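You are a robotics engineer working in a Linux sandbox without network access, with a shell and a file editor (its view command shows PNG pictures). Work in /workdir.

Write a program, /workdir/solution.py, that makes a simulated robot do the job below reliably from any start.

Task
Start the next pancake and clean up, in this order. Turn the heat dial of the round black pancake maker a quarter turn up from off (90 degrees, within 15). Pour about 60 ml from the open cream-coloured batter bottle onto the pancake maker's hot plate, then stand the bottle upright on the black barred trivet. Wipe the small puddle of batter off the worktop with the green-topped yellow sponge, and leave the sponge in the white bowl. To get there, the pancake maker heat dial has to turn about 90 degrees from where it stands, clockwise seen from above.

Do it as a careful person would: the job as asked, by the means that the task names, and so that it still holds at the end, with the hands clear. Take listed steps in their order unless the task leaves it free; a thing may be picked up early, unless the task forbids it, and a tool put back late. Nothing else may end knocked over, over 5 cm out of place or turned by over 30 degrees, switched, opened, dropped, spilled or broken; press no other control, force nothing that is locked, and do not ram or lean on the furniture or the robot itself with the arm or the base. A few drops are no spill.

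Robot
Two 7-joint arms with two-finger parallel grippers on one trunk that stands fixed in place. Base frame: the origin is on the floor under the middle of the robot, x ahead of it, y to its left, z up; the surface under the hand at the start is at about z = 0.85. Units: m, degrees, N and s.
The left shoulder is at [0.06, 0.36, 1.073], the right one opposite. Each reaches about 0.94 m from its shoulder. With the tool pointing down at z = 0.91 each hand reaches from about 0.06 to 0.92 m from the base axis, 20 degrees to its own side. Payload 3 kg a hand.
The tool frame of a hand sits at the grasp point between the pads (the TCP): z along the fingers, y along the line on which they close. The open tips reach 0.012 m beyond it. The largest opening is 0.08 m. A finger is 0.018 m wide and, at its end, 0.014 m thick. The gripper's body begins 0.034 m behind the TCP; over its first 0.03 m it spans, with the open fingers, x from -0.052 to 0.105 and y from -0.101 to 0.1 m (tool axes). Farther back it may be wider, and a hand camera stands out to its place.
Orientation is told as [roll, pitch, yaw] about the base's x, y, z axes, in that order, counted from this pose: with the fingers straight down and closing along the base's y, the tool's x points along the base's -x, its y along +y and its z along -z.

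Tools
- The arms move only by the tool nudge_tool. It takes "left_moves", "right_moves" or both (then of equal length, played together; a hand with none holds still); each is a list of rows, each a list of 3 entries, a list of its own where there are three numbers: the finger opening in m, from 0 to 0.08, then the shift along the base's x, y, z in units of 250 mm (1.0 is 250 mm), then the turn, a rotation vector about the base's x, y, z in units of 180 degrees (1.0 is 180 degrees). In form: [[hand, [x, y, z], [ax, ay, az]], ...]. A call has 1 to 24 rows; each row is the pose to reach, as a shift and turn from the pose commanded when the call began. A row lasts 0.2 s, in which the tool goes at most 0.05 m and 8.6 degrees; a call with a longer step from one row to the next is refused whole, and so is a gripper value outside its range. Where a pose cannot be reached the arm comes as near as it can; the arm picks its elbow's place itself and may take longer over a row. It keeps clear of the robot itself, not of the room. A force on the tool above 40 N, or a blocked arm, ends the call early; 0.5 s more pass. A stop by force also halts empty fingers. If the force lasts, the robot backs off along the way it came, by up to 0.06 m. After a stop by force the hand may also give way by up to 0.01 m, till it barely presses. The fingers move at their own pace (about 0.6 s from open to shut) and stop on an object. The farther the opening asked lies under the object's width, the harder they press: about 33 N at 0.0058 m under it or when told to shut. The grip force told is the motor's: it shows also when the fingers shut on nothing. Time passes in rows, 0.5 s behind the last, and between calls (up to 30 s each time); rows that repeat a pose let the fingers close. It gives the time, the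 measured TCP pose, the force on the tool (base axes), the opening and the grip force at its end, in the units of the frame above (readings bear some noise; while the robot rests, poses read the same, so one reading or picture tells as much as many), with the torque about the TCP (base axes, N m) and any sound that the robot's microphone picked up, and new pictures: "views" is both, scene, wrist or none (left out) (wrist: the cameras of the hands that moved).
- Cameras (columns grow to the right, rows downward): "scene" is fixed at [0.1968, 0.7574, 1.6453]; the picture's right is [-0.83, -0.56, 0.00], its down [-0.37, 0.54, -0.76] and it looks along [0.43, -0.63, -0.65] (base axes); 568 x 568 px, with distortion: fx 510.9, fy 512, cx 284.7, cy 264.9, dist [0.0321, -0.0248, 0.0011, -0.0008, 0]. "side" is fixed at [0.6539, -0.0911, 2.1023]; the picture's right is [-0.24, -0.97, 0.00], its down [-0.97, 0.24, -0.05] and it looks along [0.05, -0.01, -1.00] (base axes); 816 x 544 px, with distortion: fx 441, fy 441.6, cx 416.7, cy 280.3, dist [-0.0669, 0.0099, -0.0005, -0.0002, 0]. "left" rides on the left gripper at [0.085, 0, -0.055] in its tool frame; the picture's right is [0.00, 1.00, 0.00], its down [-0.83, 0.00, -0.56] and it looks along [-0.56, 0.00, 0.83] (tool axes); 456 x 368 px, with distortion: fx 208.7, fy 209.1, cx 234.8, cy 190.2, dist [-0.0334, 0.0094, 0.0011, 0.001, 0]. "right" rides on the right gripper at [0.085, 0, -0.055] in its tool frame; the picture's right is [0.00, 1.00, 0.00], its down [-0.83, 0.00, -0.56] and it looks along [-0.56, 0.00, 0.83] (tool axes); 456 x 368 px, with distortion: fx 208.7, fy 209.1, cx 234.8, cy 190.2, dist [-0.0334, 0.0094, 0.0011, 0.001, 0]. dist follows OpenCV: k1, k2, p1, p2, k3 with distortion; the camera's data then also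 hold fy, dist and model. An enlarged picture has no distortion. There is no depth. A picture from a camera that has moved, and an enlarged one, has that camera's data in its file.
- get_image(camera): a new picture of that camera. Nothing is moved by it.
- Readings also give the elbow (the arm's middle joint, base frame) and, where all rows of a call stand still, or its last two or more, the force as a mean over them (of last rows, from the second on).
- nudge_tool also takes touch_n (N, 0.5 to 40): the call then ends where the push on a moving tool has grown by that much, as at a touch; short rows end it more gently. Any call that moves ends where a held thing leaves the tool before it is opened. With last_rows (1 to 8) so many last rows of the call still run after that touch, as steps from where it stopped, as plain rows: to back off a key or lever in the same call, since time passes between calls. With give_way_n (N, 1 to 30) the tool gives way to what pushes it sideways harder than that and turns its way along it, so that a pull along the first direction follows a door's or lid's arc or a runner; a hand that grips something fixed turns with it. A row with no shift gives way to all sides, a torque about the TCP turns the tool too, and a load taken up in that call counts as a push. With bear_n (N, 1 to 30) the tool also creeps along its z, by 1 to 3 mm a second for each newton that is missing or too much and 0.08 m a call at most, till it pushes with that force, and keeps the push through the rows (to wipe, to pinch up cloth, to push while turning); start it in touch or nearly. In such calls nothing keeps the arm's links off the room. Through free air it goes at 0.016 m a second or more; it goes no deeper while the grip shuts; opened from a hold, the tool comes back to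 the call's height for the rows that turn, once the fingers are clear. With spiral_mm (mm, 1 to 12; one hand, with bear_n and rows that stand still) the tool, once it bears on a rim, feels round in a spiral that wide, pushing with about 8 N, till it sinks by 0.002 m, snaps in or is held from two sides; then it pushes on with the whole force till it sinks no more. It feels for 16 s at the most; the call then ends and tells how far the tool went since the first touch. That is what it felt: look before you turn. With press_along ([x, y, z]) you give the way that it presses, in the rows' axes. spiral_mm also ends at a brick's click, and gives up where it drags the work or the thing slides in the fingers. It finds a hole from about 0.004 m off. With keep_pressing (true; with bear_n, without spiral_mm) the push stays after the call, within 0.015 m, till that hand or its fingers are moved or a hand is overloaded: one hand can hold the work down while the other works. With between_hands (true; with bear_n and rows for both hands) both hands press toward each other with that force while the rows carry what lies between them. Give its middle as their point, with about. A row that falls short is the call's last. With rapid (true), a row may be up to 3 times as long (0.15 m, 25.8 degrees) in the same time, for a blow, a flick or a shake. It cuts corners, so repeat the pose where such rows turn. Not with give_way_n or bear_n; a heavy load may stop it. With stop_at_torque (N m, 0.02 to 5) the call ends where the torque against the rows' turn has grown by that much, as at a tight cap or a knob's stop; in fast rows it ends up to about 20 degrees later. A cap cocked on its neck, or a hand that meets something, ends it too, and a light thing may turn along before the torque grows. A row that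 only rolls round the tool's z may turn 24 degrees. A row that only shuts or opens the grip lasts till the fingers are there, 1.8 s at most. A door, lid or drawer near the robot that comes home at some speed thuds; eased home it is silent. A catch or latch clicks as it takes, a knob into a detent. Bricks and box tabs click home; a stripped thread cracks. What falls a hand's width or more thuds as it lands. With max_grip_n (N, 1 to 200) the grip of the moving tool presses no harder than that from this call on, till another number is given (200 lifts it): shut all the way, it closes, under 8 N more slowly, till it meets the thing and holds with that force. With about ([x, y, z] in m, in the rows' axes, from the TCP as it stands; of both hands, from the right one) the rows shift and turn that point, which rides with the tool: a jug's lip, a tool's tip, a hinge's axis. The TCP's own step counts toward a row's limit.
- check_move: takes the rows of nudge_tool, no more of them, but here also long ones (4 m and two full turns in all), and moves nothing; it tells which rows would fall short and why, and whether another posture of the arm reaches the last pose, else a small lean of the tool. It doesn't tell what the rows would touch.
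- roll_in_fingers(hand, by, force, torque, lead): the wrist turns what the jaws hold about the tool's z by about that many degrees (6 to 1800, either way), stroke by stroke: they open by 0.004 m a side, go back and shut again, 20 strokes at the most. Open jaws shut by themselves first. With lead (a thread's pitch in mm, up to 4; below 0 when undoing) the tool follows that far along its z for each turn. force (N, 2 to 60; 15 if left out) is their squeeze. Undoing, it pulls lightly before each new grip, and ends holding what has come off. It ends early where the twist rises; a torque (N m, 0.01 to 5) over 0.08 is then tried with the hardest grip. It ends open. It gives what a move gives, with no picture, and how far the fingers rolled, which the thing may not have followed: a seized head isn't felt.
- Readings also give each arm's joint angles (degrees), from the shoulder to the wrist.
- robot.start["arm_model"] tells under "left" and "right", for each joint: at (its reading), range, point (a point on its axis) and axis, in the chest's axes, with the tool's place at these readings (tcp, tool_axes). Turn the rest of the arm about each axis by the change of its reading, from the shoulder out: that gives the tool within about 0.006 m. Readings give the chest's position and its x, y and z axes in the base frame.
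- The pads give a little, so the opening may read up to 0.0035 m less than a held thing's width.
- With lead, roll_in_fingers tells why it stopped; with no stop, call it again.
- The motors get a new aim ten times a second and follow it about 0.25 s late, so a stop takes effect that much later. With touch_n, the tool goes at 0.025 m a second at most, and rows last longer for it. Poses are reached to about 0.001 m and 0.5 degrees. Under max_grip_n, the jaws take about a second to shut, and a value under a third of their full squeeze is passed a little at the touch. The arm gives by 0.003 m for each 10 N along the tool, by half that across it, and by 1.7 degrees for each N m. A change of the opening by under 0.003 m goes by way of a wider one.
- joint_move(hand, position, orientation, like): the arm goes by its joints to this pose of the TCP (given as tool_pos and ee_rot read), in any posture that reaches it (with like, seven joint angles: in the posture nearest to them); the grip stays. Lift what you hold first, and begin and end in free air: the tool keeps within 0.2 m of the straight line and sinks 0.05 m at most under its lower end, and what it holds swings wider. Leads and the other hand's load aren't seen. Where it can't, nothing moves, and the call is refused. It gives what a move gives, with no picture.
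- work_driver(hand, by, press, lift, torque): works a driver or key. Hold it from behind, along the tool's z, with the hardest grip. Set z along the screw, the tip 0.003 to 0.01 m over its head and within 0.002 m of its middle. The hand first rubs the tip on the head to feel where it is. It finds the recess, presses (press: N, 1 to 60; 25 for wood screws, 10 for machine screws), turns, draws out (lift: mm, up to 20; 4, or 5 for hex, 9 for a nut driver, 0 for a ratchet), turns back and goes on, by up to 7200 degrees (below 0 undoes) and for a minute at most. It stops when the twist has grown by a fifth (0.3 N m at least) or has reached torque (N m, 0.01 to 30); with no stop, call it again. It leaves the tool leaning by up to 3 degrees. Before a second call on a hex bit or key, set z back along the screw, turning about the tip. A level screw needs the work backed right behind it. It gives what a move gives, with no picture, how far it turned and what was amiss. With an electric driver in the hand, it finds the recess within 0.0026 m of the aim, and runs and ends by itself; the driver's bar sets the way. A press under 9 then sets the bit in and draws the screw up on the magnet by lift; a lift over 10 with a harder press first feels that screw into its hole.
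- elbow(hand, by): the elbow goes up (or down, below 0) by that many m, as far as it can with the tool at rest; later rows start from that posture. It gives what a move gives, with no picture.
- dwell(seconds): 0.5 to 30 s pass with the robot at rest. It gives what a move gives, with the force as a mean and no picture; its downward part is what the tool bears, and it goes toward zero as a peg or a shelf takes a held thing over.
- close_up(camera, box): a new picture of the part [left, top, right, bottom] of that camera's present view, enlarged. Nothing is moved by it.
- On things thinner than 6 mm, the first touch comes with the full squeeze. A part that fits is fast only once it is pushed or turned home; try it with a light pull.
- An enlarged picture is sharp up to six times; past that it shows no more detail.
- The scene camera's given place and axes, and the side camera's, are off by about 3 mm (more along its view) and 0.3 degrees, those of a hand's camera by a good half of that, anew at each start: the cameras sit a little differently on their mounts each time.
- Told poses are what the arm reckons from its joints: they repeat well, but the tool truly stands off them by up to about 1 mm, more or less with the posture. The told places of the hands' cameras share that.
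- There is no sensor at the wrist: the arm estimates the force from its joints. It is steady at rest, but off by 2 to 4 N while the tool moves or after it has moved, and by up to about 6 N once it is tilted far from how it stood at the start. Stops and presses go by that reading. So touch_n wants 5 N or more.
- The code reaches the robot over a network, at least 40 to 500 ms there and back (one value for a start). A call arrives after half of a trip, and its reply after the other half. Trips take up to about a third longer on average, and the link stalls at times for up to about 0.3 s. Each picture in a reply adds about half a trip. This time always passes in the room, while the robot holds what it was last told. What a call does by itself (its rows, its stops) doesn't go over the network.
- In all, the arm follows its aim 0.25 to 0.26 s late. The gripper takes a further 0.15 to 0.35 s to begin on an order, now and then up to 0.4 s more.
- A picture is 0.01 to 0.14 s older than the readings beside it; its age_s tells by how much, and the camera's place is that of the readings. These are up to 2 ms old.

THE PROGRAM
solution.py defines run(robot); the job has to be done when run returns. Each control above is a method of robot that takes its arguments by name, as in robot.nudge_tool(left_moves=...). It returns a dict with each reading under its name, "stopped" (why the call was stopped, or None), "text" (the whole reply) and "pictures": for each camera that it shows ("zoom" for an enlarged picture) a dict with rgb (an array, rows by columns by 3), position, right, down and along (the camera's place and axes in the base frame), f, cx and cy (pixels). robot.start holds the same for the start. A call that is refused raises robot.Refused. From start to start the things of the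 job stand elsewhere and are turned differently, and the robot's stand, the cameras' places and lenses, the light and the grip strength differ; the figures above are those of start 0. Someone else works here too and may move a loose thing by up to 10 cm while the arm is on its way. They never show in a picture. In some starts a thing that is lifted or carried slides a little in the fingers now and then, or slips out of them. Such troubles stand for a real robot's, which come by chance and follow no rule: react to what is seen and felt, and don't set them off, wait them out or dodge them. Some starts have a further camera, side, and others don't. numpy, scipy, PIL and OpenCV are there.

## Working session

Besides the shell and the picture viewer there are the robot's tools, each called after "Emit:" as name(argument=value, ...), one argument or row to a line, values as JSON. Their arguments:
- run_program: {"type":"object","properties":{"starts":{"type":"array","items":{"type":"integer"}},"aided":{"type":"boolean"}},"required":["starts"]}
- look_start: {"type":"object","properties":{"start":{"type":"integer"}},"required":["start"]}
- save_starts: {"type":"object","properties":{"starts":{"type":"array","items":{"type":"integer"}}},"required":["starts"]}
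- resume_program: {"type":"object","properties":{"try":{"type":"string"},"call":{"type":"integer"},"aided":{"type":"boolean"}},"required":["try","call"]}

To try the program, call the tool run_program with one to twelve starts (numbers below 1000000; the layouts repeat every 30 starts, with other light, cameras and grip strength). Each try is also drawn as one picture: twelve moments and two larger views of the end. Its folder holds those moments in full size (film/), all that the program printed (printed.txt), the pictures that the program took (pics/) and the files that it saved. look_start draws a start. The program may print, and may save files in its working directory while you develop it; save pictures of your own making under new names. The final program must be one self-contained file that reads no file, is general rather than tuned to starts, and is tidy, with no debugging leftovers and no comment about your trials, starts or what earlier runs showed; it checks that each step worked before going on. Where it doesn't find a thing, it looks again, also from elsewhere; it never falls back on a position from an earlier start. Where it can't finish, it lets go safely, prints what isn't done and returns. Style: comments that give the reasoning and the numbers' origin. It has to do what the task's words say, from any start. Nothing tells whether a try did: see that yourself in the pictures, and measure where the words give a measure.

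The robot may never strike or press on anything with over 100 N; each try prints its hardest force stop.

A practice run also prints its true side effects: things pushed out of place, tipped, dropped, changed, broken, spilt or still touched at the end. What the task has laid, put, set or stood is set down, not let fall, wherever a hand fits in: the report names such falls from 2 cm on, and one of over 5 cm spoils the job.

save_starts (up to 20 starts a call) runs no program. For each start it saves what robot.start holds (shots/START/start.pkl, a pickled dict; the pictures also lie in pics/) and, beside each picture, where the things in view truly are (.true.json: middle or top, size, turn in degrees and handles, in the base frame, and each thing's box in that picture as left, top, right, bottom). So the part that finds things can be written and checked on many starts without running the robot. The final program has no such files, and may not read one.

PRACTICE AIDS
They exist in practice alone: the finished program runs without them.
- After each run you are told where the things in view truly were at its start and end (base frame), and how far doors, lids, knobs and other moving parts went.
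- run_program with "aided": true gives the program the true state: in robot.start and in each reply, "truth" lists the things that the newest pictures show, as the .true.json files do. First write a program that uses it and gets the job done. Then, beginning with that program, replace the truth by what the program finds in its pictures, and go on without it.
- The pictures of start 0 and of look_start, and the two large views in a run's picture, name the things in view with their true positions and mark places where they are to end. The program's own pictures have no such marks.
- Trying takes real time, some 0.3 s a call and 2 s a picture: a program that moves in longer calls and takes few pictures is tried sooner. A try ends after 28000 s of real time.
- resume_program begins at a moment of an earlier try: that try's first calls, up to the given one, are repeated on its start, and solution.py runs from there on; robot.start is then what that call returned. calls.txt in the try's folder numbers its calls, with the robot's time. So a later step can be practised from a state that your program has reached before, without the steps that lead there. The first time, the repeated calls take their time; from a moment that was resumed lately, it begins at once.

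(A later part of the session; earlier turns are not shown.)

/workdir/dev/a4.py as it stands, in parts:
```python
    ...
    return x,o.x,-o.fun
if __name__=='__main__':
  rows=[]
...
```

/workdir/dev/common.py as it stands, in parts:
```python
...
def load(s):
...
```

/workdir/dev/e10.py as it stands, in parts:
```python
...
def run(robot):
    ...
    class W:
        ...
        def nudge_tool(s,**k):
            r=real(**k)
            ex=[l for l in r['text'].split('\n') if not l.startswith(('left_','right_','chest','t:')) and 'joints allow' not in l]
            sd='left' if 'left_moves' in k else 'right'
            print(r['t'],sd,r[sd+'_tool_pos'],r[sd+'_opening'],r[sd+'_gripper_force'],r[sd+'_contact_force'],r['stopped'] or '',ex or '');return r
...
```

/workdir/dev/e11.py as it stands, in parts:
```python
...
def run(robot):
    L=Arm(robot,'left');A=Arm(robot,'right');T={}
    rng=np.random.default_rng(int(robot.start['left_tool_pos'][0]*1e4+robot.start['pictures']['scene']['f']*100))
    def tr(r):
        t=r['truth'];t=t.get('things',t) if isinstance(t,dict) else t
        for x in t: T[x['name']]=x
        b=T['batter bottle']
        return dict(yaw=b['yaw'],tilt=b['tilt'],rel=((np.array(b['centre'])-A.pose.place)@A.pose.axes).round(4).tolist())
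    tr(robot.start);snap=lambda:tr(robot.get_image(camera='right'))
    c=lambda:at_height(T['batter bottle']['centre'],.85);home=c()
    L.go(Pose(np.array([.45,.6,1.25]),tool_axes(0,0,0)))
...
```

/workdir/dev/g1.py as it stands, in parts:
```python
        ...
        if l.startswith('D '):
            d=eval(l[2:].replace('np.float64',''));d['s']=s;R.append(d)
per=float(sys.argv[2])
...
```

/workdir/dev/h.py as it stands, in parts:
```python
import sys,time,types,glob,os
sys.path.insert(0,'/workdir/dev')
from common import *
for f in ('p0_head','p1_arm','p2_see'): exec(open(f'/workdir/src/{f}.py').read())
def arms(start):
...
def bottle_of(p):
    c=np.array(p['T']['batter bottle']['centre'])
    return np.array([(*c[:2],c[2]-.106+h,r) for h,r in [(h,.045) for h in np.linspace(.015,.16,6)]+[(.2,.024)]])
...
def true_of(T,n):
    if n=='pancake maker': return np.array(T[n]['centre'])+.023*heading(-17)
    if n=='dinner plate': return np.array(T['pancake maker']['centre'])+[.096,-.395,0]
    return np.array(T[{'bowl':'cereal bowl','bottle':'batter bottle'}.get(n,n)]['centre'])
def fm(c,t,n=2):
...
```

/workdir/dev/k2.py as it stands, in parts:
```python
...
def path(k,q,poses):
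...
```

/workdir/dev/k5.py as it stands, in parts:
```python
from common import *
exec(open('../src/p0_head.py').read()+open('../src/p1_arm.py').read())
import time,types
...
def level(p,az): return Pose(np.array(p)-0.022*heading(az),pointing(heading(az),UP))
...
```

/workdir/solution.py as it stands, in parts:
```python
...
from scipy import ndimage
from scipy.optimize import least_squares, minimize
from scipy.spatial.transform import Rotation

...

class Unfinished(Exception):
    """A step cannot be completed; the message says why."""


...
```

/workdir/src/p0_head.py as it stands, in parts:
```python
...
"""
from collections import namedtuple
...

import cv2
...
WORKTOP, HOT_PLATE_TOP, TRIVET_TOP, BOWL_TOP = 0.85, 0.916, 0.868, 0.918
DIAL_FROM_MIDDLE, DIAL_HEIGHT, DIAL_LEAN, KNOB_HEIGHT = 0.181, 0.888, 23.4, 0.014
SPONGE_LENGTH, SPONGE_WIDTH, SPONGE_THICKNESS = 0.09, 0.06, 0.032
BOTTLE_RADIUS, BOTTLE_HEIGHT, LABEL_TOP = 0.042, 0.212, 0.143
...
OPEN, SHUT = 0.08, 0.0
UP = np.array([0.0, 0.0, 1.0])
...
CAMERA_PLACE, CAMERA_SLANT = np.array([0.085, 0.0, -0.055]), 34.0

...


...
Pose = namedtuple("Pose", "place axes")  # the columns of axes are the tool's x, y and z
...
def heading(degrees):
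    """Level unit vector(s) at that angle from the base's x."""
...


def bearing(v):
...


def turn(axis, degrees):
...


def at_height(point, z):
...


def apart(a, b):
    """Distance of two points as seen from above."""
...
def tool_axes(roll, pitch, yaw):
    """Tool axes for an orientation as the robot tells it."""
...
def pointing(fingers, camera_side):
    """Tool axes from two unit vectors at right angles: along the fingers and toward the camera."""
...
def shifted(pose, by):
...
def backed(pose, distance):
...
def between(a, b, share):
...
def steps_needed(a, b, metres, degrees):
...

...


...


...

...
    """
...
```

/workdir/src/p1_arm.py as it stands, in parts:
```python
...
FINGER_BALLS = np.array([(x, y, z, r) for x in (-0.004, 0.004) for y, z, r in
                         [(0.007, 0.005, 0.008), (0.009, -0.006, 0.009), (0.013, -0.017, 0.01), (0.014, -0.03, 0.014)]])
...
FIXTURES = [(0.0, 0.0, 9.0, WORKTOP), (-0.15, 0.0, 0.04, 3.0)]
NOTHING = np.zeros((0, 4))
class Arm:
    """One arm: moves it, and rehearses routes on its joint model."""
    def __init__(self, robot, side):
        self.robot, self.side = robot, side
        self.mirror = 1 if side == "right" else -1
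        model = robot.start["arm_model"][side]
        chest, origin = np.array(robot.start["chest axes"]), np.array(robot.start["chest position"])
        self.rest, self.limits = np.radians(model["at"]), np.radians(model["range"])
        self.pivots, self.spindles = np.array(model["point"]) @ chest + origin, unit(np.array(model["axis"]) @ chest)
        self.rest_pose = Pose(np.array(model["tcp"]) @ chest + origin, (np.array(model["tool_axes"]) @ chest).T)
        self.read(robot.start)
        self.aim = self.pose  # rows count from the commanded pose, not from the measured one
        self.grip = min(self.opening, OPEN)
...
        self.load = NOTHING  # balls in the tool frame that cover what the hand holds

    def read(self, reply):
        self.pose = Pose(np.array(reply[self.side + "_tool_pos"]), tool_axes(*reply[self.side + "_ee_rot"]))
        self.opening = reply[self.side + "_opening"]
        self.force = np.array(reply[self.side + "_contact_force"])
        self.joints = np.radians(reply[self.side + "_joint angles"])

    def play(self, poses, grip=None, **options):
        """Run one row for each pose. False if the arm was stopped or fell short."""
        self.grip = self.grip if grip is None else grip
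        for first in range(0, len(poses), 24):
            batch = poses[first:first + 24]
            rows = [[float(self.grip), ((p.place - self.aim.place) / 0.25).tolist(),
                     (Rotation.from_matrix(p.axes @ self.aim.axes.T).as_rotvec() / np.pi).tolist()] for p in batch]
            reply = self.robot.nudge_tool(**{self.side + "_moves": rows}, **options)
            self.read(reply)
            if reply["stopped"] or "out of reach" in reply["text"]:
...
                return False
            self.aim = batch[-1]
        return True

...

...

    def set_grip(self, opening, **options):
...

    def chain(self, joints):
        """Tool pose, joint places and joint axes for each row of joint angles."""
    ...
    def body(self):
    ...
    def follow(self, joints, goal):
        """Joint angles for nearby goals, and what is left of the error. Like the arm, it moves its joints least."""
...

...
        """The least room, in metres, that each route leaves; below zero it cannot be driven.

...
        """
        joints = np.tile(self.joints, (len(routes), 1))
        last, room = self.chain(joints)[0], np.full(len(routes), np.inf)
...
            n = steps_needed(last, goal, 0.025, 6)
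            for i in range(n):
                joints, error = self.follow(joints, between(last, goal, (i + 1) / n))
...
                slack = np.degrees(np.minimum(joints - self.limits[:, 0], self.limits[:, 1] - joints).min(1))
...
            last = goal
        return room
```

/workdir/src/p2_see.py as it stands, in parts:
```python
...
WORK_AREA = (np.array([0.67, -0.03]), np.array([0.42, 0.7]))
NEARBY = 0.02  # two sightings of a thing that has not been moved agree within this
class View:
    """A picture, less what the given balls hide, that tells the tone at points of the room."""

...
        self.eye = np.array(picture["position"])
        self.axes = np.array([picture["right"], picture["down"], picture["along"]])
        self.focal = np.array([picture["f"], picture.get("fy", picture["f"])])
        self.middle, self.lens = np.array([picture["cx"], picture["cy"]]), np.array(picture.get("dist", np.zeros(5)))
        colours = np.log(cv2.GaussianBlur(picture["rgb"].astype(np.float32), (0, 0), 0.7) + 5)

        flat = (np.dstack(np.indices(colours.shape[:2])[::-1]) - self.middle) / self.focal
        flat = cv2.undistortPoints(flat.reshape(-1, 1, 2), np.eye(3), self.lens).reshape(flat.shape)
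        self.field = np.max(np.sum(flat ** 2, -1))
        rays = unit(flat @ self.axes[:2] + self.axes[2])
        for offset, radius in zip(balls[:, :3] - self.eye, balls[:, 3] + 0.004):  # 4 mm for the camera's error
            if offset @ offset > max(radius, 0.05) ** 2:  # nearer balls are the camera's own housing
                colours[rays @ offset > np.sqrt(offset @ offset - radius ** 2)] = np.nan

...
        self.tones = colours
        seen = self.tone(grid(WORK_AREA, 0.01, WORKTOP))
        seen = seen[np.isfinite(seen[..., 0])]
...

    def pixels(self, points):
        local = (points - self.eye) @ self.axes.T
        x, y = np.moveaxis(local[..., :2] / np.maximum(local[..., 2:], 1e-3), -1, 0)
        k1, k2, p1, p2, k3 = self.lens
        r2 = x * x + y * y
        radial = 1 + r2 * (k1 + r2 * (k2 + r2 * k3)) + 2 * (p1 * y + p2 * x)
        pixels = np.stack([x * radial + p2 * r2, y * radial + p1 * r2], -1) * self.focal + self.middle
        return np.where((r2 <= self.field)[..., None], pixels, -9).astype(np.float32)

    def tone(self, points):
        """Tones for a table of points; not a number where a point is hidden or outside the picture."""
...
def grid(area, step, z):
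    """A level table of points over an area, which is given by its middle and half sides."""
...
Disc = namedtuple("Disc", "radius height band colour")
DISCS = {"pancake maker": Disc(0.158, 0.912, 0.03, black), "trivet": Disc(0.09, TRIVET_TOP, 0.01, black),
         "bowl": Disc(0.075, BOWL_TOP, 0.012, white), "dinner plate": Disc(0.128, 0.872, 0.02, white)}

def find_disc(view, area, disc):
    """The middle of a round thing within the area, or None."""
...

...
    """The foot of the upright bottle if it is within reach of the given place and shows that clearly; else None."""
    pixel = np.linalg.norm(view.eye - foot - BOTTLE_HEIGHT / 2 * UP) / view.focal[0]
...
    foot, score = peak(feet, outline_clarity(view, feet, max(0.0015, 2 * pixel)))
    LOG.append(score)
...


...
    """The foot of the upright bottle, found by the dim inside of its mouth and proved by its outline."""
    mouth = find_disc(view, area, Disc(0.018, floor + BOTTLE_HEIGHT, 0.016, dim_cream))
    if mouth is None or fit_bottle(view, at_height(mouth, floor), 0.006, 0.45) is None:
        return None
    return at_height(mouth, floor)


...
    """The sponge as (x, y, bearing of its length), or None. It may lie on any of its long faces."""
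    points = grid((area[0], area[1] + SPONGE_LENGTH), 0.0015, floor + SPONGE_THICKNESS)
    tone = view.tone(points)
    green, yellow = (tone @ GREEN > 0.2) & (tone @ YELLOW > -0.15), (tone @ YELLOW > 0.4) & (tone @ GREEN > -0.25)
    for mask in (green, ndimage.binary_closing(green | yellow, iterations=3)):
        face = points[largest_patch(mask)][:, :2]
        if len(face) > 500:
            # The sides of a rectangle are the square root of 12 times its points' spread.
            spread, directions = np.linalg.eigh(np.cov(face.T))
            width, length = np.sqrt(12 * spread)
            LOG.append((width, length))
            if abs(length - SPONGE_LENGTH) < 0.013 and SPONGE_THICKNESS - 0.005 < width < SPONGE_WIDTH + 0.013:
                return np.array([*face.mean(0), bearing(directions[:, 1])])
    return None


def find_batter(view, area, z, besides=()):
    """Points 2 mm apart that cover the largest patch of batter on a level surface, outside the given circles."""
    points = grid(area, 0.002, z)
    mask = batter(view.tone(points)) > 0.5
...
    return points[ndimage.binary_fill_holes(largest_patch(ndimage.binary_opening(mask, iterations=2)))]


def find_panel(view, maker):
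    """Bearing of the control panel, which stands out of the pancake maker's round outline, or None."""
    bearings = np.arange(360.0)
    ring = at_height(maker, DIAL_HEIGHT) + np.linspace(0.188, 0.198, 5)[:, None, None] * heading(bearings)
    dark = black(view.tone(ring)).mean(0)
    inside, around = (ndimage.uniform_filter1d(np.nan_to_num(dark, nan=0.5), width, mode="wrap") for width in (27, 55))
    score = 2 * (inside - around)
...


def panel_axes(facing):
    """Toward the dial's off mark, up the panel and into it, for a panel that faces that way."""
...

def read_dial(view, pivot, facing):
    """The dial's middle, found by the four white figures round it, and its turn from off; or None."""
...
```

```bash
cd /workdir && python3 - <<'EOF'
s=open('src/p0_head.py').read()
s=s.replace('from scipy.optimize import least_squares, minimize\n','').replace('from collections import namedtuple\n','from collections import namedtuple\nfrom itertools import product\n')
s=s.replace('''class Unfinished(Exception):
    """A step cannot be completed; the message says why."""''','''class Setback(Exception):
    """A step did not go as it should; the message says what was seen or felt."""''')
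a=s.index('def viewpoint')
s=s[:a]+'''def raised(pose, z):
    return Pose(at_height(pose.place, max(z, pose.place[2])), pose.axes)


def turned(pose, point, axis, degrees):
    spin = turn(axis, degrees)
    return Pose(point + spin @ (pose.place - point), spin @ pose.axes)


def viewpoint(target, distance, slant, yaw, high=0.0):
    """Pose from which the hand camera sees the target so many degrees high in its picture.

    The line of sight slants from straight down toward yaw.
    """
    axes = tool_axes(0, CAMERA_SLANT - slant - high, yaw)
    sight = np.sin(np.radians(slant)) * heading(yaw) - np.cos(np.radians(slant)) * UP
    return Pose(target - distance * sight - axes @ CAMERA_PLACE, axes)


'''
open('src/p0_head.py','w').write(s)

s=open('src/p1_arm.py').read()
a=s.index('    def rehearse')
s=s[:a]+'''    def rehearse(self, routes, obstacles, other):
        """The least room, in metres, that each route leaves; below zero it cannot be driven.

        Routes are equally long lists of poses, and obstacles has a list of cylinders for each of their legs.
        """
        joints = np.tile(self.joints, (len(routes), 1))
        last, room = self.chain(joints)[0], np.full(len(routes), np.inf)
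        neighbour = other.body()
        for goals, cylinders in zip(zip(*routes), obstacles):
            goal = Pose(np.array([p.place for p in goals]), np.array([p.axes for p in goals]))
            x, y, radius, top = np.array(FIXTURES + cylinders).T
            n = steps_needed(last, goal, 0.025, 6)
            for i in range(n):
                joints, error = self.follow(joints, between(last, goal, (i + 1) / n))
                balls = self.balls(joints)[:, :, None]
                beside = np.hypot(balls[..., 0] - x, balls[..., 1] - y) - radius
                gaps = np.hypot(np.maximum(beside, 0), np.maximum(balls[..., 2] - top, 0)) - balls[..., 3]
                gaps[:, -2 * len(FINGER_BALLS) - len(self.load):, 0] = np.inf  # fingers and load may near the worktop
                to_other = np.linalg.norm(balls[..., :3] - neighbour[:, :3], axis=-1) - balls[..., 3] - neighbour[:, 3]
                slack = np.degrees(np.minimum(joints - self.limits[:, 0], self.limits[:, 1] - joints).min(1))
                # The robot keeps its arms some 3 cm apart. A degree left to a joint's end counts as 2 mm.
                room = np.minimum.reduce([room, gaps.min((1, 2)), to_other.min((1, 2)) - 0.03, 0.002 * slack,
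                                          np.where(error > 0.002, -error, np.inf)])
            last = goal
        return room


'''
s=s.replace('''    def set_grip(self, opening, **options):
        self.play([self.aim], opening, **options)
''','''    def move(self, *route, **options):
        """Like go, for a route on which nothing should be in the way."""
        if not self.go(*route, **options):
            raise Setback(f"the {self.side} arm did not get through: {self.hindrance}")

    def set_grip(self, opening, **options):
        self.play([self.aim] * 2, opening, **options)
''')
s=s.replace('''                self.aim = self.pose
                return False''','''                self.aim, self.hindrance = self.pose, reply["stopped"] or "out of reach"
                return False''')
s=s.replace('''        self.load = NOTHING ''','''        self.hindrance = None
        self.load = NOTHING ''')
open('src/p1_arm.py','w').write(s)

s=open('src/p2_see.py').read()
s=s.replace('def __init__(self, picture, balls):','def __init__(self, picture, balls, cast=None):')
a=s.index('        # The worktop is the commonest');b=s.index('    def pixels')
s=s[:a]+'''        # The worktop is the commonest bright colour. A close view may show little of it, so its cast can be given.
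        self.tones = colours
        seen = self.tone(grid(WORK_AREA, 0.01, WORKTOP))
        seen = seen[np.isfinite(seen[..., 0])]
        worktop = np.median(seen[seen[:, 1] > np.percentile(seen[:, 1], 90) - 0.3], 0) if len(seen) else np.zeros(3)
        self.cast = worktop - worktop.mean() if cast is None else cast
        self.tones -= worktop.mean() + self.cast

'''+s[b:]
s=s.replace('def fit_bottle(view, foot, reach, heights=(0.0,)):','def fit_bottle(view, foot, reach, clarity):').replace(' of the given place, at one of these heights over it."""',' of the given place and shows that clearly; else None."""')
s=s.replace('''    feet = np.array([grid((foot, reach), 0.001, foot[2] + h) for h in heights])''','''    feet = grid((foot, reach), 0.001, foot[2])''').replace('return foot if score > 0.45 else None','return foot if score > clarity else None').replace('floor), 0.006) is None','floor), 0.006, 0.45) is None')
s=s.replace('def find_bottle(view, area, floor=WORKTOP):','def find_bottle(view, area, floor):')
s=s.replace('def find_sponge(view, area):','def find_sponge(view, area, floor):').replace('grid(area, 0.0015, WORKTOP + SPONGE_THICKNESS)','grid((area[0], area[1] + SPONGE_LENGTH), 0.0015, floor + SPONGE_THICKNESS)')
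open('src/p2_see.py','w').write(s)
EOF
cat > src/p3_job.py <<'EOF'


# ---------------------------------------------------------------- finding things and getting about

THINGS = (*DISCS, "bottle", "sponge")
CLEAR_HEIGHT = 1.2  # from here on a hand, however it is turned, passes over the bottle
ENOUGH_ROOM = 0.012  # twice the error of the arm's model
PARKING = {"left": np.array([0.45, 0.6, 1.25]), "right": np.array([0.6, -0.38, 1.25])}
# Views of these places from half a metre cover the work area between them.
STATIONS = {"left": [(0.68, 0.33), (0.55, 0.1), (0.55, 0.5), (0.55, -0.3)],
            "right": [(0.54, -0.05), (0.66, -0.36), (0.85, -0.3), (0.48, -0.5), (0.45, -0.2), (0.7, 0.05)]}


def bottle_balls(foot, axis=UP):
    """Balls that cover the bottle, body and neck."""
    sizes = [(height, BOTTLE_RADIUS + 0.002) for height in np.linspace(0.02, 0.16, 7)] + [(0.2, 0.024)]
    return np.array([(*(foot + height * axis), radius) for height, radius in sizes])


def hidden_share(eye, points, balls):
    """The share of the points that lie behind one of the balls."""
    sights, offsets = points - eye, balls[:, None, :3] - eye
    along = np.clip(np.sum(offsets * sights, -1) / np.sum(sights * sights, -1), 0, 1)
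    return np.mean(np.any(np.linalg.norm(offsets - along[..., None] * sights, axis=-1) < balls[:, 3:], 0))


class Kitchen:
    """The two arms, the cameras, and where the things were last seen."""

    def __init__(self, robot):
        self.robot = robot
        self.left, self.right = Arm(robot, "left"), Arm(robot, "right")
        self.places, self.casts = {}, {}
        self.floors = {"bottle": WORKTOP, "sponge": WORKTOP}  # the heights that they rest on
        self.held = None  # the name of what the right hand holds
        for camera in ("scene", "left", "right"):
            self.spot_all(self.view(camera, robot.start["pictures"][camera]))

    def other(self, arm):
        return self.left if arm is self.right else self.right

    def standing_bottle(self):
        return bottle_balls(self.places["bottle"]) if "bottle" in self.places and self.held != "bottle" else NOTHING

    def obstacles(self, but=None):
        """Cylinders round the things that stand on the worktop."""
        cylinders = []
        for name, place in self.places.items():
            x, y = place[:2]
            if name in (but, self.held):
                continue
            if name == "bottle":  # it would tip and spill, so it gets 15 mm more
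                cylinders += [(x, y, 0.057, place[2] + 0.195), (x, y, 0.035, place[2] + BOTTLE_HEIGHT + 0.015)]
            elif name == "sponge":
                cylinders += [(x, y, 0.054, self.floors[name] + SPONGE_THICKNESS)]
            elif name == "bowl":  # posts along the rim, as the hand has to reach in
                cylinders += [(*post[:2], 0.003, BOWL_TOP) for post in place + 0.073 * heading(np.arange(0, 360, 18))]
            else:
                cylinders += [(x, y, DISCS[name].radius + 0.005, DISCS[name].height + 0.004)]
        return cylinders

    def view(self, camera, picture, hide=NOTHING):
        view = View(picture, np.vstack([self.left.body(), self.right.body(), hide]), self.casts.get(camera))
        self.casts[camera] = view.cast
        return view

    def look(self, camera, hide=NOTHING):
        return self.view(camera, self.robot.get_image(camera=camera)["pictures"][camera], hide)

    def look_closely(self, camera, point, radius):
        """An enlarged view of what is within the radius of a point."""
        view = self.look(camera)
        size = np.array(view.tones.shape[1::-1])
        half = size / size.min() * radius * view.focal[0] / np.linalg.norm(point - view.eye)
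        if np.any(2 * half >= size):
            return view
        middle = np.clip(view.pixels(point), half, size - half)
        box = np.hstack([middle - half, middle + half]).astype(int).tolist()
        return self.view(camera, self.robot.close_up(camera=camera, box=box)["pictures"]["zoom"])

    def spot(self, name, view, reach=None):
        """Whether the view shows the thing, anywhere or within reach of its last place. Notes the new place."""
        area = WORK_AREA if reach is None else (self.places[name], reach)
        if name in DISCS:
            place = find_disc(view, area, DISCS[name])
        else:
            place = (find_bottle if name == "bottle" else find_sponge)(view, area, self.floors[name])
        if place is None or (reach is not None and apart(place, self.places[name]) > 0.9 * reach):
            return False
        self.places[name] = place
        return True

    def spot_all(self, view):
        return [name for name in THINGS if name != self.held and self.spot(name, view)]

    def travel(self, arm, endings, costs=0.0, target=None):
        """Go to the first pose of the best of the endings, and tell which that is.

        An ending lists the poses that are to follow, in which the target is no obstacle. Of those with
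        enough room the cheapest wins. Low, direct ways come first; the others go by a pose that points
        down, which settles the way round that the wrist turns.
        """
        def route(ending, height, yaw):
            start, end = (raised(pose, max(height, min(arm.aim.place[2], ending[0].place[2])))
                          for pose in (arm.aim, ending[0]))
            half = between(start, end, 0.5)
            return [start, half if yaw is None else Pose(half.place, tool_axes(0, 0, yaw)), end] + ending

        obstacles = [self.obstacles()] * 4 + [self.obstacles(but=target)] * (len(endings[0]) - 1)
        best_merit, choice = -np.inf, None
        for yaw, height in product((None, 110, 40, -40), (0, 1.06, CLEAR_HEIGHT)):
            routes = [route(ending, height, yaw) for ending in endings]
            room = arm.rehearse(routes, obstacles, self.other(arm))
            merit = np.where(room > 0, np.minimum(room, ENOUGH_ROOM) - costs + np.min(costs), -np.inf)
            if merit.max() > best_merit + 0.002:
                best_merit, choice = merit.max(), (merit.argmax(), routes[merit.argmax()])
                self.dbg = (yaw, height, int(merit.argmax()), round(room[merit.argmax()], 3), int((room > 0).sum()), len(room))
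            if best_merit > ENOUGH_ROOM - 0.003:
                break
        if choice is None:
            raise Setback(f"the {arm.side} arm has no clear way")
        arm.move(*choice[1][:4], **(dict(pace=0.025, swing=5) if len(arm.load) else {}))
        return choice[0]

    def park(self, arm):
        self.travel(arm, [[Pose(PARKING[arm.side], tool_axes(0, 0, 0))]])

    def watch(self, arm, target, distance):
        """Bring the arm's camera to where it sees the most round the target, from as near overhead as it can."""
        high = 26 if len(arm.load) else 10  # what the hand holds fills the lower part of the picture
        ways = list(product((5, 20, 35, 50), range(-150, 121, 30)))
        poses = [viewpoint(target, distance, slant, yaw, high) for slant, yaw in ways]
        rim = target + 0.09 * heading(np.arange(0, 360, 15))
        balls = np.vstack([self.other(arm).body(), self.standing_bottle()])
        hidden = np.array([hidden_share(pose.place + pose.axes @ CAMERA_PLACE, rim, balls) for pose in poses])
        self.travel(arm, [[pose] for pose in poses], 0.02 * hidden + np.abs(ways) @ [6e-5, 1e-5])

    def find(self, name, arm, distance):
        """Look for a thing where it was last seen, then from the arm's stations. Gives the view that shows it."""
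        last = [(self.places[name], distance)] if name in self.places else []
        for target, distance in last + [(station, 0.5) for station in STATIONS[arm.side]]:
            try:
                self.watch(arm, at_height(target, WORKTOP), distance)
            except Setback:
                self.check_hold()
                continue
            view = self.look(arm.side)
            if name in self.spot_all(view) or (last and self.spot(name, view, NEARBY)):
                return view
        raise Setback(f"the {name} is not to be seen")

    def holding(self):
        """Whether the right hand's opening is that of what it took."""
        return self.held is not None and self.right.opening > {"bottle": 0.069, "sponge": 0.004}[self.held]

    def check_hold(self):
        if self.held and not self.holding():
            raise Setback(f"the {self.held} has slipped out of the hand")


# ---------------------------------------------------------------- the job

TRIES = 5
# The bottle is 4 mm wider than the hand opens, so the finger tips pinch it this far short of its axis,
# near the height of its centre of mass when tipped. They are told this opening, which gives the full squeeze.
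PINCH_DEPTH, PINCH_HEIGHT, PINCH = 0.018, 0.095, 0.064
# The batter starts to run a little short of level. At this tilt it runs at 3.2 ml a row,
# and tipping in and out adds as much as 5.6 rows.
DOSE, POUR_TILT, FLOW, TIPPING_ROWS = 60, 91.5, 3.2, 5.6
POOL_DEPTH = 0.0036  # batter spreads on the hot plate till it is this deep
SPONGE_GRIP = 0.024  # height of the grip over the sponge's underside: the tips stay 12 mm off the worktop
SPONGE_IN_BOWL = 0.875  # the sponge is longer than the bowl's bottom and comes to rest at this height
SPONGE_BALLS = np.array([(x, y, 0.008, 0.022) for x in (-0.032, 0, 0.032) for y in (-0.017, 0, 0.017)])


def pinch_pose(foot, way):
    """The hand, level and pointing that way, with the bottle between its tips."""
    return Pose(foot + PINCH_HEIGHT * UP - PINCH_DEPTH * heading(way), pointing(heading(way), UP))


def tipped(pose, degrees):
    return turned(pose, pose.place, pose.axes[:, 2], -degrees)


class Job(Kitchen):
    """The steps of the job. Each can be begun again after a setback."""

    def __init__(self, robot):
        super().__init__(robot)
        self.taken_at = None  # the right hand's pose when it took what it holds
        self.doses = 0
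        self.puddle = None

    def take_stock(self):
        """Learn what stands where before any hand goes low."""
        self.park(self.left)
        for station in STATIONS["right"][:2]:
            self.watch(self.right, at_height(station, WORKTOP), 0.5)
            self.spot_all(self.look("right"))
        for name in ("bottle", "trivet", "sponge", "bowl"):
            if name not in self.places:
                self.find(name, self.right, 0.5)
        self.park(self.right)

    # ---- the dial

    def turn_dial(self):
        arm = self.left
        view = self.find("pancake maker", arm, 0.5)
        facing = find_panel(view, self.places["pancake maker"])
        if facing is None:
            raise Setback("the control panel is not to be seen")
        guess = at_height(self.places["pancake maker"] + DIAL_FROM_MIDDLE * heading(facing), DIAL_HEIGHT)
        off, _, into = panel_axes(facing)

        def read(roll):
            self.travel(arm, [[turned(viewpoint(guess, 0.17, DIAL_LEAN, facing + 180), guess, into, roll)]])
            reading = read_dial(self.look_closely("left", guess, 0.055), guess, facing)
            if reading is None:
                raise Setback("the dial is not where the pancake maker was")
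            return reading

        first, angle = read(0)
        if abs(angle - 90) > 8:
            # The camera's error turns with it, so the true middle is the point that it turns about.
            second, _ = read(-90)
            if apart(first, second) > 0.012:
                raise Setback("the pancake maker has moved")
            pivot = (first + second + turn(into, -90) @ (second - first)) / 2
            # The tips take the upper 6 mm of the knob's bar.
            at_off = Pose(pivot - (KNOB_HEIGHT + 0.0055) * into, pointing(into, -off))
            start, end = (turned(at_off, pivot, into, a) for a in (angle, 90))
            self.travel(arm, [[backed(start, 0.07), start, end]], target="pancake maker")
            arm.move(backed(start, 0.04), grip=0.03)
            arm.move(start, pace=0.005, touch_n=12)
            arm.set_grip(SHUT, max_grip_n=15)
            if not 0.003 < arm.opening < 0.012:  # the bar is 8 mm wide
                raise Setback("the fingers have not got the dial's bar")
            arm.move(end)
            arm.set_grip(0.03)
            arm.move(backed(end, 0.07), pace=0.02)
            arm.grip = OPEN
            _, angle = read(0)
        if abs(angle - 90) > 8:
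            raise Setback(f"the dial stands at {angle:.0f} degrees")
        print(f"The heat dial stands at {angle:.0f} degrees.")

    # ---- the bottle

    def pouring_pose(self, way):
        """The upright bottle, placed so that when tipped to the left its stream meets the hot plate's middle.

        The hand is then on edge and reaches 0.1 m down, which sets the height.
        """
        foot = at_height(self.places["pancake maker"] - 0.135 * heading(way + 90), HOT_PLATE_TOP + 0.034)
        return pinch_pose(foot, way)

    def take_bottle(self):
        arm = self.right
        self.park(self.left)
        self.find("bottle", arm, 0.5)
        foot, ready = self.places["bottle"], self.pouring_pose(0)
        ways, endings = list(product(range(-80, 21, 10), (-15, 15))), []
        for way, swing in ways:
            grip = pinch_pose(foot, way)
            endings.append([shifted(backed(grip, 0.1), 0.21 * UP), backed(grip, 0.1), grip,
                            backed(pinch_pose(foot, way + swing), 0.02), raised(grip, ready.place[2]), ready,
                            tipped(ready, POUR_TILT)])
        way, swing = ways[self.travel(arm, endings, [3e-5 * abs(w + s / 2 + 40) for w, s in ways], "bottle")]

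        # Come down behind it and close in, looking at each stage whether it is still there.
        for back, up in ((0.1, 0.21), (0.1, 0.1), (0.1, 0.0), (0.045, 0.0)):
            arm.move(shifted(backed(pinch_pose(foot, way), back), up * UP), pace=0.025)
            seen = fit_bottle(self.look("right"), foot, 0.03, 0.55)
            if seen is None or apart(seen, foot) > NEARBY:
                raise Setback("the bottle is no longer where it was")
            foot = seen

        # The wall has flats, 30 degrees apart. Where the tips meet steep ones they slide and close by a
        # millimetre or more; half a flat farther round they meet shallow ones. A slight push seats the bottle.
        for way in (way, way + swing) * 2:
            grip = pinch_pose(foot, way)
            arm.move(backed(grip, 0.02), pace=0.015, swing=4)
            arm.move(backed(grip, -0.006), pace=0.004)
            wide = arm.opening
            arm.set_grip(PINCH, max_grip_n=200)
            closed_by = wide - arm.opening
            foot = self.places["bottle"] = foot + (0.006 + 1.3 * closed_by) * heading(way)
            if closed_by < 0.0009:
                self.held, self.taken_at = "bottle", arm.aim
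                arm.load = bottle_balls(np.array([-PINCH_HEIGHT, 0, PINCH_DEPTH]), np.array([1, 0, 0]))
                arm.move(shifted(arm.aim, 0.01 * UP), pace=0.004)
                self.check_hold()
                arm.move(raised(arm.aim, ready.place[2]), pace=0.015)
                return
            arm.set_grip(OPEN)
            arm.move(backed(arm.aim, 0.015))
        raise Setback("the fingers get no firm hold of the bottle")

    def tip(self, upright, tilt, rows):
        """Pour for so many rows. All the flow falls within one call, so delays between calls add nothing."""
        def play(tilts):
            return self.right.play([tipped(upright, t) for t in tilts])

        through = play([*np.linspace(5, tilt - 11.5, 16), tilt - 8.5, tilt - 6.5])
        if through:
            self.doses += 1
            through = play(tilt - np.array([4.5, 2.5, 1] + [0] * rows + [3.5, 9.5]))
        self.right.move(upright, swing=6)
        if not through:
            raise Setback(f"the pour was cut short: {self.right.hindrance}")

    def poured(self):
        """Millilitres of batter on the hot plate, by the area that it has spread to."""
        self.robot.dwell(seconds=3)
        pool = find_batter(self.look("left"), (self.places["pancake maker"], 0.11), HOT_PLATE_TOP + POOL_DEPTH)
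        return len(pool) * 0.002 ** 2 * POOL_DEPTH * 1e6

    def pour(self):
        if self.held != "bottle":
            self.take_bottle()
        self.find("pancake maker", self.left, 0.5)
        ways = np.array([0, -10, 10, -20, 20])
        endings = [[pose, tipped(pose, POUR_TILT + 5)] for pose in map(self.pouring_pose, ways)]
        upright = endings[self.travel(self.right, endings, 5e-5 * abs(ways))][0]
        self.check_hold()
        if not self.spot("pancake maker", self.look("left"), NEARBY):
            raise Setback("the pancake maker is no longer where it was")

        rows, tilt = round(DOSE / FLOW - TIPPING_ROWS), POUR_TILT
        amount = self.poured() if self.doses else 0.0
        while amount < DOSE / 4:  # an emptier bottle has to be tipped farther
            if self.doses > 3:
                raise Setback("no batter shows on the hot plate")
            tilt = POUR_TILT + 3 * self.doses
            self.tip(upright, tilt, rows)
            amount = self.poured()
        print(f"About {amount:.0f} ml of batter are on the hot plate.")
        if amount < 0.75 * DOSE:
            # More batter thickens the pancake without widening it, so the rest is timed by the flow just seen.
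            # One more degree makes up for the lower level.
            more = (DOSE / amount - 1) * (rows + TIPPING_ROWS) - TIPPING_ROWS
            self.tip(upright, tilt + 1, int(np.clip(more, 0, 19)))
            print(f"Topped up to about {DOSE} ml.")

    def set_down(self, pose, onto):
        """Lower what the hand holds till it is borne, near the given pose, and let go."""
        arm = self.right
        if arm.go(shifted(pose, -0.008 * UP), pace=0.002, touch_n=7):
            raise Setback(f"nothing bears the {self.held}")
        self.floors[self.held] = onto
        self.let_go(OPEN)

    def let_go(self, opening):
        self.right.set_grip(opening, max_grip_n=200)
        self.held, self.right.load = None, NOTHING

    def stand_bottle(self):
        arm = self.right
        if self.held != "bottle":
            self.find("bottle", arm, 0.5)
            if self.bottle_on_trivet():
                return
            self.take_bottle()
        self.park(self.left)
        ways, endings = np.arange(-120, 1, 10), []
        for way in ways:
            down = pinch_pose(self.places["trivet"], way)
            away = backed(down, 0.06)
            endings.append([shifted(down, 0.045 * UP), down, away, raised(away, CLEAR_HEIGHT)])
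        way = ways[self.travel(arm, endings, 3e-5 * abs(ways + 70), "trivet")]
        self.check_hold()

        # The bottle hides the trivet from the hand that holds it, so another camera has to look.
        aim = self.places["trivet"]
        if not self.spot("trivet", self.look_closely("scene", aim, 0.22), NEARBY):
            self.find("trivet", self.left, 0.55)
            self.park(self.left)
            if apart(aim, self.places["trivet"]) > NEARBY:
                raise Setback("the trivet has moved")
        self.set_down(pinch_pose(aim, way), TRIVET_TOP)
        self.places["bottle"] = aim
        arm.move(backed(arm.aim, 0.06), pace=0.01)
        arm.move(raised(arm.aim, CLEAR_HEIGHT))
        self.find("bottle", arm, 0.5)
        if not self.bottle_on_trivet():
            raise Setback("the bottle does not stand wholly on the trivet")
        print("The bottle stands on the trivet.")

    def bottle_on_trivet(self):
        return apart(self.places["bottle"], self.places["trivet"]) < DISCS["trivet"].radius - BOTTLE_RADIUS - 0.01

    # ---- the sponge

    def take_sponge(self):
        arm = self.right
        self.find("sponge", arm, 0.45)
        along = (self.places["sponge"][2] + 90) % 180 - 90

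        def grip(end, lean):
            yaw = along + (self.places["sponge"][2] - along + 90) % 180 - 90
            place = at_height(self.places["sponge"], self.floors["sponge"] + SPONGE_GRIP)
            return Pose(place, tool_axes(0, lean, yaw + end))

        ways = list(product((0, 180), (0, -10, 10, -20, 20)))
        endings = [[shifted(grip(*way), 0.12 * UP), grip(*way)] for way in ways]
        way = ways[self.travel(arm, endings, np.abs(ways) @ [5e-6, 3e-4], "sponge")]
        for up in (0.12, 0.04):
            arm.move(shifted(grip(*way), up * UP), pace=0.025)
            if not self.spot("sponge", self.look("right", self.standing_bottle()), NEARBY):
                raise Setback("the sponge is no longer where it was")
        arm.move(shifted(grip(*way), 0.03 * UP))
        if not arm.go(grip(*way), pace=0.005, touch_n=10):  # it may lie on something
            arm.move(shifted(arm.aim, 0.004 * UP))
        arm.set_grip(SHUT, max_grip_n=12)  # squashes it to about half its width
        self.held, self.taken_at, arm.load = "sponge", arm.aim, SPONGE_BALLS
        arm.move(shifted(arm.aim, 0.06 * UP), pace=0.015)
        self.check_hold()

    def sponge_axes(self, yaw):
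        """Tool axes that keep the sponge as level as it lay, with its length along yaw."""
        return turn(UP, yaw + 90 - bearing(self.taken_at.axes[:, 1])) @ self.taken_at.axes

    def batter_on_worktop(self, target, distance, area):
        self.watch(self.right, at_height(target, WORKTOP), distance)
        self.check_hold()
        view = self.look("right", self.standing_bottle())
        self.spot("dinner plate", view)
        # The pancakes have the batter's colour too.
        besides = [(self.places[name], DISCS[name].radius + 0.015) for name in DISCS if name in self.places]
        return find_batter(view, area, WORKTOP, besides)

    def find_puddle(self):
        for station in STATIONS["right"]:
            patch = self.batter_on_worktop(station, 0.45, WORK_AREA)
            if len(patch) > 150:  # 6 square centimetres: more than drops
                return patch.mean(0)
        raise Setback("the puddle is not to be seen")

    def stroke_over(self, patch):
        """Wipe across the patch and back, the sponge's long side ahead, in two lanes that overlap."""
        arm, middle = self.right, patch.mean(0)
        ways, endings = list(range(-150, 181, 30)), []
        for yaw in ways:
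            endings.append([])
            for ahead, lane in ((heading(yaw + 90), 0.008), (heading(yaw - 90), -0.008)):
                extent = (patch - middle) @ ahead
                start, end = (Pose(middle + lane * heading(yaw) + d * ahead + SPONGE_GRIP * UP, self.sponge_axes(yaw))
                              for d in (extent.min() - SPONGE_WIDTH / 2, extent.max() + 0.015))
                endings[-1] += [shifted(start, 0.06 * UP), start, end]
        strokes = endings[self.travel(arm, endings, 1e-5 * np.abs(ways))]
        for above, start, end in (strokes[:3], strokes[3:]):
            arm.move(shifted(start, 0.02 * UP), shifted(start, 0.004 * UP), pace=0.015)
            for poses in ([start] * 4, [between(start, end, share) for share in np.linspace(0, 1, 14)]):
                # The hand finds its own height by bearing down, so the rows keep to the one that it has.
                arm.play([Pose(at_height(p.place, arm.aim.place[2]), p.axes) for p in poses], bear_n=7)
                arm.aim = arm.pose
                self.check_hold()
            arm.move(shifted(arm.aim, 0.025 * UP), pace=0.015)
            arm.aim = arm.pose
        arm.move(shifted(arm.aim, 0.04 * UP))

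    def wipe(self):
        if self.puddle is None:
            self.puddle = self.find_puddle()
        if self.held != "sponge":
            self.take_sponge()
        for _ in range(TRIES):
            patch = self.batter_on_worktop(self.puddle, 0.33, (self.puddle, 0.1))
            if len(patch) == 0:
                print("The puddle is wiped up.")
                return
            self.stroke_over(patch)
        raise Setback("batter stays on the worktop")

    def leave_sponge(self):
        arm = self.right
        if self.held != "sponge":
            self.find("sponge", arm, 0.4)
            if self.sponge_in_bowl():
                return
            self.floors["sponge"] = WORKTOP
            self.take_sponge()
        self.find("bowl", arm, 0.38)

        # A far bowl is only reached with the hand leaning; the sponge's lower end then meets it sooner.
        def release(lean, yaw):
            place = at_height(self.places["bowl"], SPONGE_IN_BOWL + SPONGE_GRIP + 0.002 + 0.0003 * lean)
            return Pose(place, turn(heading(yaw - 90), lean) @ self.sponge_axes(yaw))

        ways = list(product((0, 10, 20, 30, 40), range(-60, 61, 20)))
        endings = [[shifted(release(*way), 0.11 * UP), release(*way)] for way in ways]
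        way = ways[self.travel(arm, endings, np.abs(ways) @ [1e-4, 1e-5])]
        self.check_hold()
        if not self.spot("bowl", self.look("right"), NEARBY):
            raise Setback("the bowl is no longer where it was")
        arm.move(shifted(release(*way), 0.05 * UP), pace=0.025)
        arm.go(release(*way), pace=0.005, touch_n=7)
        self.let_go(SPONGE_WIDTH + 0.012)
        self.floors["sponge"], self.places["sponge"] = SPONGE_IN_BOWL, at_height(self.places["bowl"], way[1])
        arm.move(shifted(release(*way), 0.11 * UP), pace=0.015)
        arm.grip = OPEN
        self.find("sponge", arm, 0.4)
        if not self.sponge_in_bowl():
            raise Setback("the sponge is not in the bowl")
        print("The sponge lies in the bowl.")

    def sponge_in_bowl(self):
        return apart(self.places["sponge"], self.places["bowl"]) < 0.04

    # ---- setbacks

    def draw_back(self):
        """After a setback, open the empty hands and lift both clear."""
        if not self.holding():
            self.let_go(OPEN)
        self.left.set_grip(max(self.left.grip, 0.03))
        for arm in (self.left, self.right):
            if len(arm.load):
                arm.go(raised(arm.aim, self.taken_at.place[2] + 0.07), pace=0.015)
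            elif arm.aim.place[2] < CLEAR_HEIGHT:
                arm.go(backed(arm.aim, 0.025), pace=0.01)
                arm.go(raised(arm.aim, CLEAR_HEIGHT), pace=0.025)
                arm.grip = OPEN

    def put_back(self):
        """Return what the hand holds to where it was taken from."""
        self.travel(self.right, [[shifted(self.taken_at, 0.06 * UP)]])
        self.right.go(self.taken_at, pace=0.003, touch_n=7)
        self.let_go(OPEN)
        self.draw_back()

    def attempt(self, step):
        for _ in range(TRIES):
            try:
                step()
                return True
            except (Setback, self.robot.Refused) as setback:
                print(f"Setback: {setback}.")
                self.draw_back()
        return False


def run(robot):
    job = Job(robot)
    steps = [(job.take_stock, "finding the things"), (job.turn_dial, "turning the heat dial"),
             (job.pour, "pouring the batter"), (job.stand_bottle, "standing the bottle on the trivet"),
             (job.wipe, "wiping up the puddle"), (job.leave_sponge, "leaving the sponge in the bowl")]
    while steps and job.attempt(steps[0][0]):
        steps.pop(0)
    if job.held:
        job.attempt(job.put_back)
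    print("Not done: " + ", ".join(name for _, name in steps) + "." if steps else "The job is done.")
EOF
python3 - <<'EOF'
s=open('/workdir/src/p2_see.py').read()
s=s.replace('''    for x, y, radius, _ in besides:
        mask &= np.hypot(points[..., 0] - x, points[..., 1] - y) > radius''','''    for middle, radius in besides:
        mask &= np.linalg.norm(points[..., :2] - middle[:2], axis=-1) > radius''').replace('outside the given cylinders','outside the given circles')
open('/workdir/src/p2_see.py','w').write(s)
EOF
cat > dev/mock.py <<'EOF'
"""Routes only: the job on a stand-in robot with true places."""
import sys,time,types
sys.path.insert(0,'/workdir/dev')
from common import load
for f in ('p0_head','p1_arm','p2_see','p3_job'): exec(open(f'/workdir/src/{f}.py').read())
class Robot:
    class Refused(Exception): pass
    def __init__(s,d):
        s.start=d;s.t=0;s.a={k:Arm(s,k) for k in('left','right')};s.r=dict(d)
    def dwell(s,seconds): s.t+=seconds
    def nudge_tool(s,**k):
        sd='left' if 'left_moves' in k else 'right';a=s.a[sd];base=a.aim;short=False
        for g,sh,rv in k[sd+'_moves']:
            p=Pose(base.place+.25*np.array(sh),Rotation.from_rotvec(np.pi*np.array(rv)).as_matrix()@base.axes)
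            assert steps_needed(a.aim,p,.05,8.6)==1
            a.aim=p;q,e=a.follow(a.joints[None],Pose(p.place[None],p.axes[None]));a.joints=q[0];short|=e[0]>.004;s.t+=.2
        s.t+=.8
        o={0.064:.0795,0:.008 if sd=='left' else .035}.get(g,g)
        s.r.update({sd+'_tool_pos':p.place,sd+'_ee_rot':Rotation.from_matrix(p.axes@np.diag([-1.,1,-1])).as_euler('xyz',degrees=True),sd+'_opening':o,sd+'_joint angles':np.degrees(a.joints),'stopped':'touch' if k.get('touch_n')==7 and g==.064 and p.place[2]<.96 else None,'text':'out of reach' if short else ''})
        return s.r
def go(seed,jit=0):
    d,T=load(seed%30);c=lambda n:np.array(T[n]['centre']);rng=np.random.default_rng(seed)
    sc=np.array(T['sponge']['corners']);mk=at_height(c('pancake maker')+.023*heading(-17),.912)
    P={'pancake maker':mk,'trivet':at_height(c('trivet'),.868),'bowl':at_height(c('cereal bowl'),.918),'dinner plate':c('pancake maker')+[.096,-.395,0],'bottle':at_height(c('batter bottle'),.85),'sponge':at_height(c('sponge'),bearing(sc[1]-sc[0]))}
    pud=c('pancake maker')+[-.14,-.405,0];out=[]
    RR={'pancake maker':.17,'trivet':.09,'bowl':.075,'dinner plate':.128,'bottle':.042,'sponge':.054}
    while jit:
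        n=['bottle','trivet','bowl','sponge'][rng.integers(4)];dl=rng.uniform(.06,.1)*heading(rng.uniform(0,360));q=P[n]+dl
        if all(apart(q,P[m])>RR[n]+RR[m]+.01 for m in P if m!=n) and q[0]-RR[n]*.7>c('pancake maker')[0]-.30: P[n]=q;out.append(f'moved {n} {dl[:2].round(2)} to {q[:2].round(2)}');break
    R=Robot(d)
    class J(Job):
        n=0
        def view(s,*a): return None
        look=look_closely=view
        def spot(s,name,v,reach=None): s.places.setdefault(name,P[name]);return True
        def poured(s): return 60
        def batter_on_worktop(s,t,dist,area):
            s.watch(s.right,at_height(t,.85),dist);s.n+=1
            return at_height(pud,.85)+.038*heading(np.arange(0,360,2.)) if s.n<3 else []
        def travel(s,arm,*a,**k):
            f=sys._getframe(1);nm=f.f_code.co_name;nm+=':'+str(f.f_back.f_locals.get('name',''))[:4] if nm=='watch' else '';t=time.time()
            try: r=Job.travel(s,arm,*a,**k)
            except Setback as e: out.append(f'!!{nm} {e}');raise
            if V or s.dbg[3]<.010 or time.time()-t>8: out.append(f'{nm}/{arm.side[0]} {s.dbg} {time.time()-t:.0f}s'.replace('np.float64',''))
            return r
    g=globals();ang=iter([0,0,90]+[90]*9)
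    g['find_panel']=lambda *a:163.;g['read_dial']=lambda v,p,f:(p,next(ang));g['print']=lambda x:out.append(x) if x.startswith(('Set','Not')) else None
    t=time.time();job=J(R)
    for st in (job.take_stock,job.turn_dial,job.pour,job.stand_bottle,job.wipe,job.leave_sponge):
        try: st()
        except Setback as e: out.append(f'FAIL {st.__name__} {e}');break
    return f'{seed} sim {R.t:.0f}s cpu {time.time()-t:.0f}s '+' | '.join(out)
if __name__=='__main__':
    import warnings;warnings.simplefilter('ignore')
    V=int(sys.argv[2]);from multiprocessing import Pool
    with Pool(2) as p:
        for r in p.starmap(go,[(s,int(sys.argv[3])) for s in eval(sys.argv[1])],1): sys.stdout.write(r+'\n')
EOF
OMP_NUM_THREADS=1 OPENBLAS_NUM_THREADS=1 python3 dev/mock.py [1,11] 1 0
```

```text
multiprocessing.pool.RemoteTraceback: 
"""
Traceback (most recent call last):
  File "/workdir/dev/mock.py", line 50, in go
    try: st()
         ~~^^
  File "<string>", line 321, in pour
  File "<string>", line 274, in take_bottle
  File "<string>", line 141, in fit_bottle
AttributeError: 'NoneType' object has no attribute 'eye'
"""

The above exception was the direct cause of the following exception:

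Traceback (most recent call last):
  File "/workdir/dev/mock.py", line 57, in <module>
    for r in p.starmap(go,[(s,int(sys.argv[3])) for s in eval(sys.argv[1])],1): sys.stdout.write(r+'\n')
             ~~~~~~~~~^^^^^^^^^^^^^^^^^^^^^^^^^^^^^^^^^^^^^^^^^^^^^^^^^^^^^^^^
AttributeError: 'NoneType' object has no attribute 'eye'
```

```bash
cd /workdir && sed -i "s/g\['find_panel'\]=lambda \*a:163.;/g['find_panel']=lambda *a:163.;g['fit_bottle']=lambda v,f,*a:f;/" dev/mock.py && OMP_NUM_THREADS=1 OPENBLAS_NUM_THREADS=1 timeout 550 python3 dev/mock.py [1,11] 1 0 2>&1 | tail -12
```

```text
1 sim 123s cpu 4s park/l (None, 0, 0, (0.112), 1, 1) 0s | watch:/r (None, 0, 5, (0.098), 27, 40) 0s | watch:/r (None, 0, 3, (0.098), 27, 40) 0s | park/r (None, 0, 0, (0.104), 1, 1) 0s | watch:panc/l (None, 0, 3, (0.074), 29, 40) 0s | read/l (None, 0, 0, (0.047), 1, 1) 0s | read/l (None, 0, 0, (0.047), 1, 1) 0s | turn_dial/l (None, 0, 0, (0.021), 1, 1) 0s | read/l (None, 0, 0, (0.02), 1, 1) 0s | park/l (None, 0, 0, (0.047), 1, 1) 0s | watch:bott/r (None, 0, 5, (0.144), 25, 40) 0s | take_bottle/r (None, 0, 10, (0.024), 12, 22) 0s | watch:panc/l (None, 0, 3, (0.072), 29, 40) 0s | pour/r (None, 0, 0, (0.01), 5, 5) 0s | park/l (None, 0, 0, (0.072), 1, 1) 0s | stand_bottle/r (None, 1.06, 5, (0.017), 8, 13) 0s | watch:bott/r (None, 0, 5, (0.058), 32, 40) 0s | watch:/r (None, 0, 5, (0.125), 27, 40) 0s | watch:spon/r (None, 0, 2, (0.04), 19, 40) 0s | !!take_sponge the right arm did not get through: out of reach | FAIL wipe the right arm did not get through: out of reach
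11 sim 176s cpu 10s park/l (None, 0, 0, (0.11), 1, 1) 0s | watch:/r (None, 0, 4, (0.109), 27, 40) 0s | watch:/r (None, 0, 3, (0.104), 27, 40) 0s | park/r (None, 0, 0, (0.104), 1, 1) 0s | watch:panc/l (None, 0, 15, (0.109), 17, 40) 0s | read/l (None, 0, 0, (0.047), 1, 1) 0s | read/l (None, 0, 0, (0.047), 1, 1) 0s | turn_dial/l (None, 0, 0, (0.048), 1, 1) 0s | read/l (None, 0, 0, (0.046), 1, 1) 0s | park/l (None, 0, 0, (0.047), 1, 1) 0s | watch:bott/r (None, 0, 5, (0.103), 27, 40) 0s | take_bottle/r (None, 0, 10, (0.024), 6, 22) 0s | watch:panc/l (None, 0, 15, (0.109), 15, 40) 0s | pour/r (None, 0, 0, (0.01), 5, 5) 0s | park/l (None, 0, 0, (0.088), 1, 1) 0s | stand_bottle/r (None, 1.06, 5, (0.017), 10, 13) 0s | watch:bott/r (None, 0, 5, (0.075), 27, 40) 0s | watch:/r (None, 0, 5, (0.114), 28, 40) 0s | watch:spon/r (None, 0, 5, (0.124), 31, 40) 0s | take_sponge/r (None, 0, 0, (0.054), 5, 10) 0s | watch:/r (None, 0, 5, (0.065), 28, 40) 0s | stroke_over/r (None, 0, 5, (0.041), 4, 12) 0s | watch:/r (None, 0, 5, (0.081), 28, 40) 0s | watch:bowl/r (None, 0, 25, (0.101), 8, 40) 0s | leave_sponge/r (None, 0, 22, (0.002), 8, 35) 5s | watch:spon/r (None, 0, 25, (0.064), 7, 40) 0s
```

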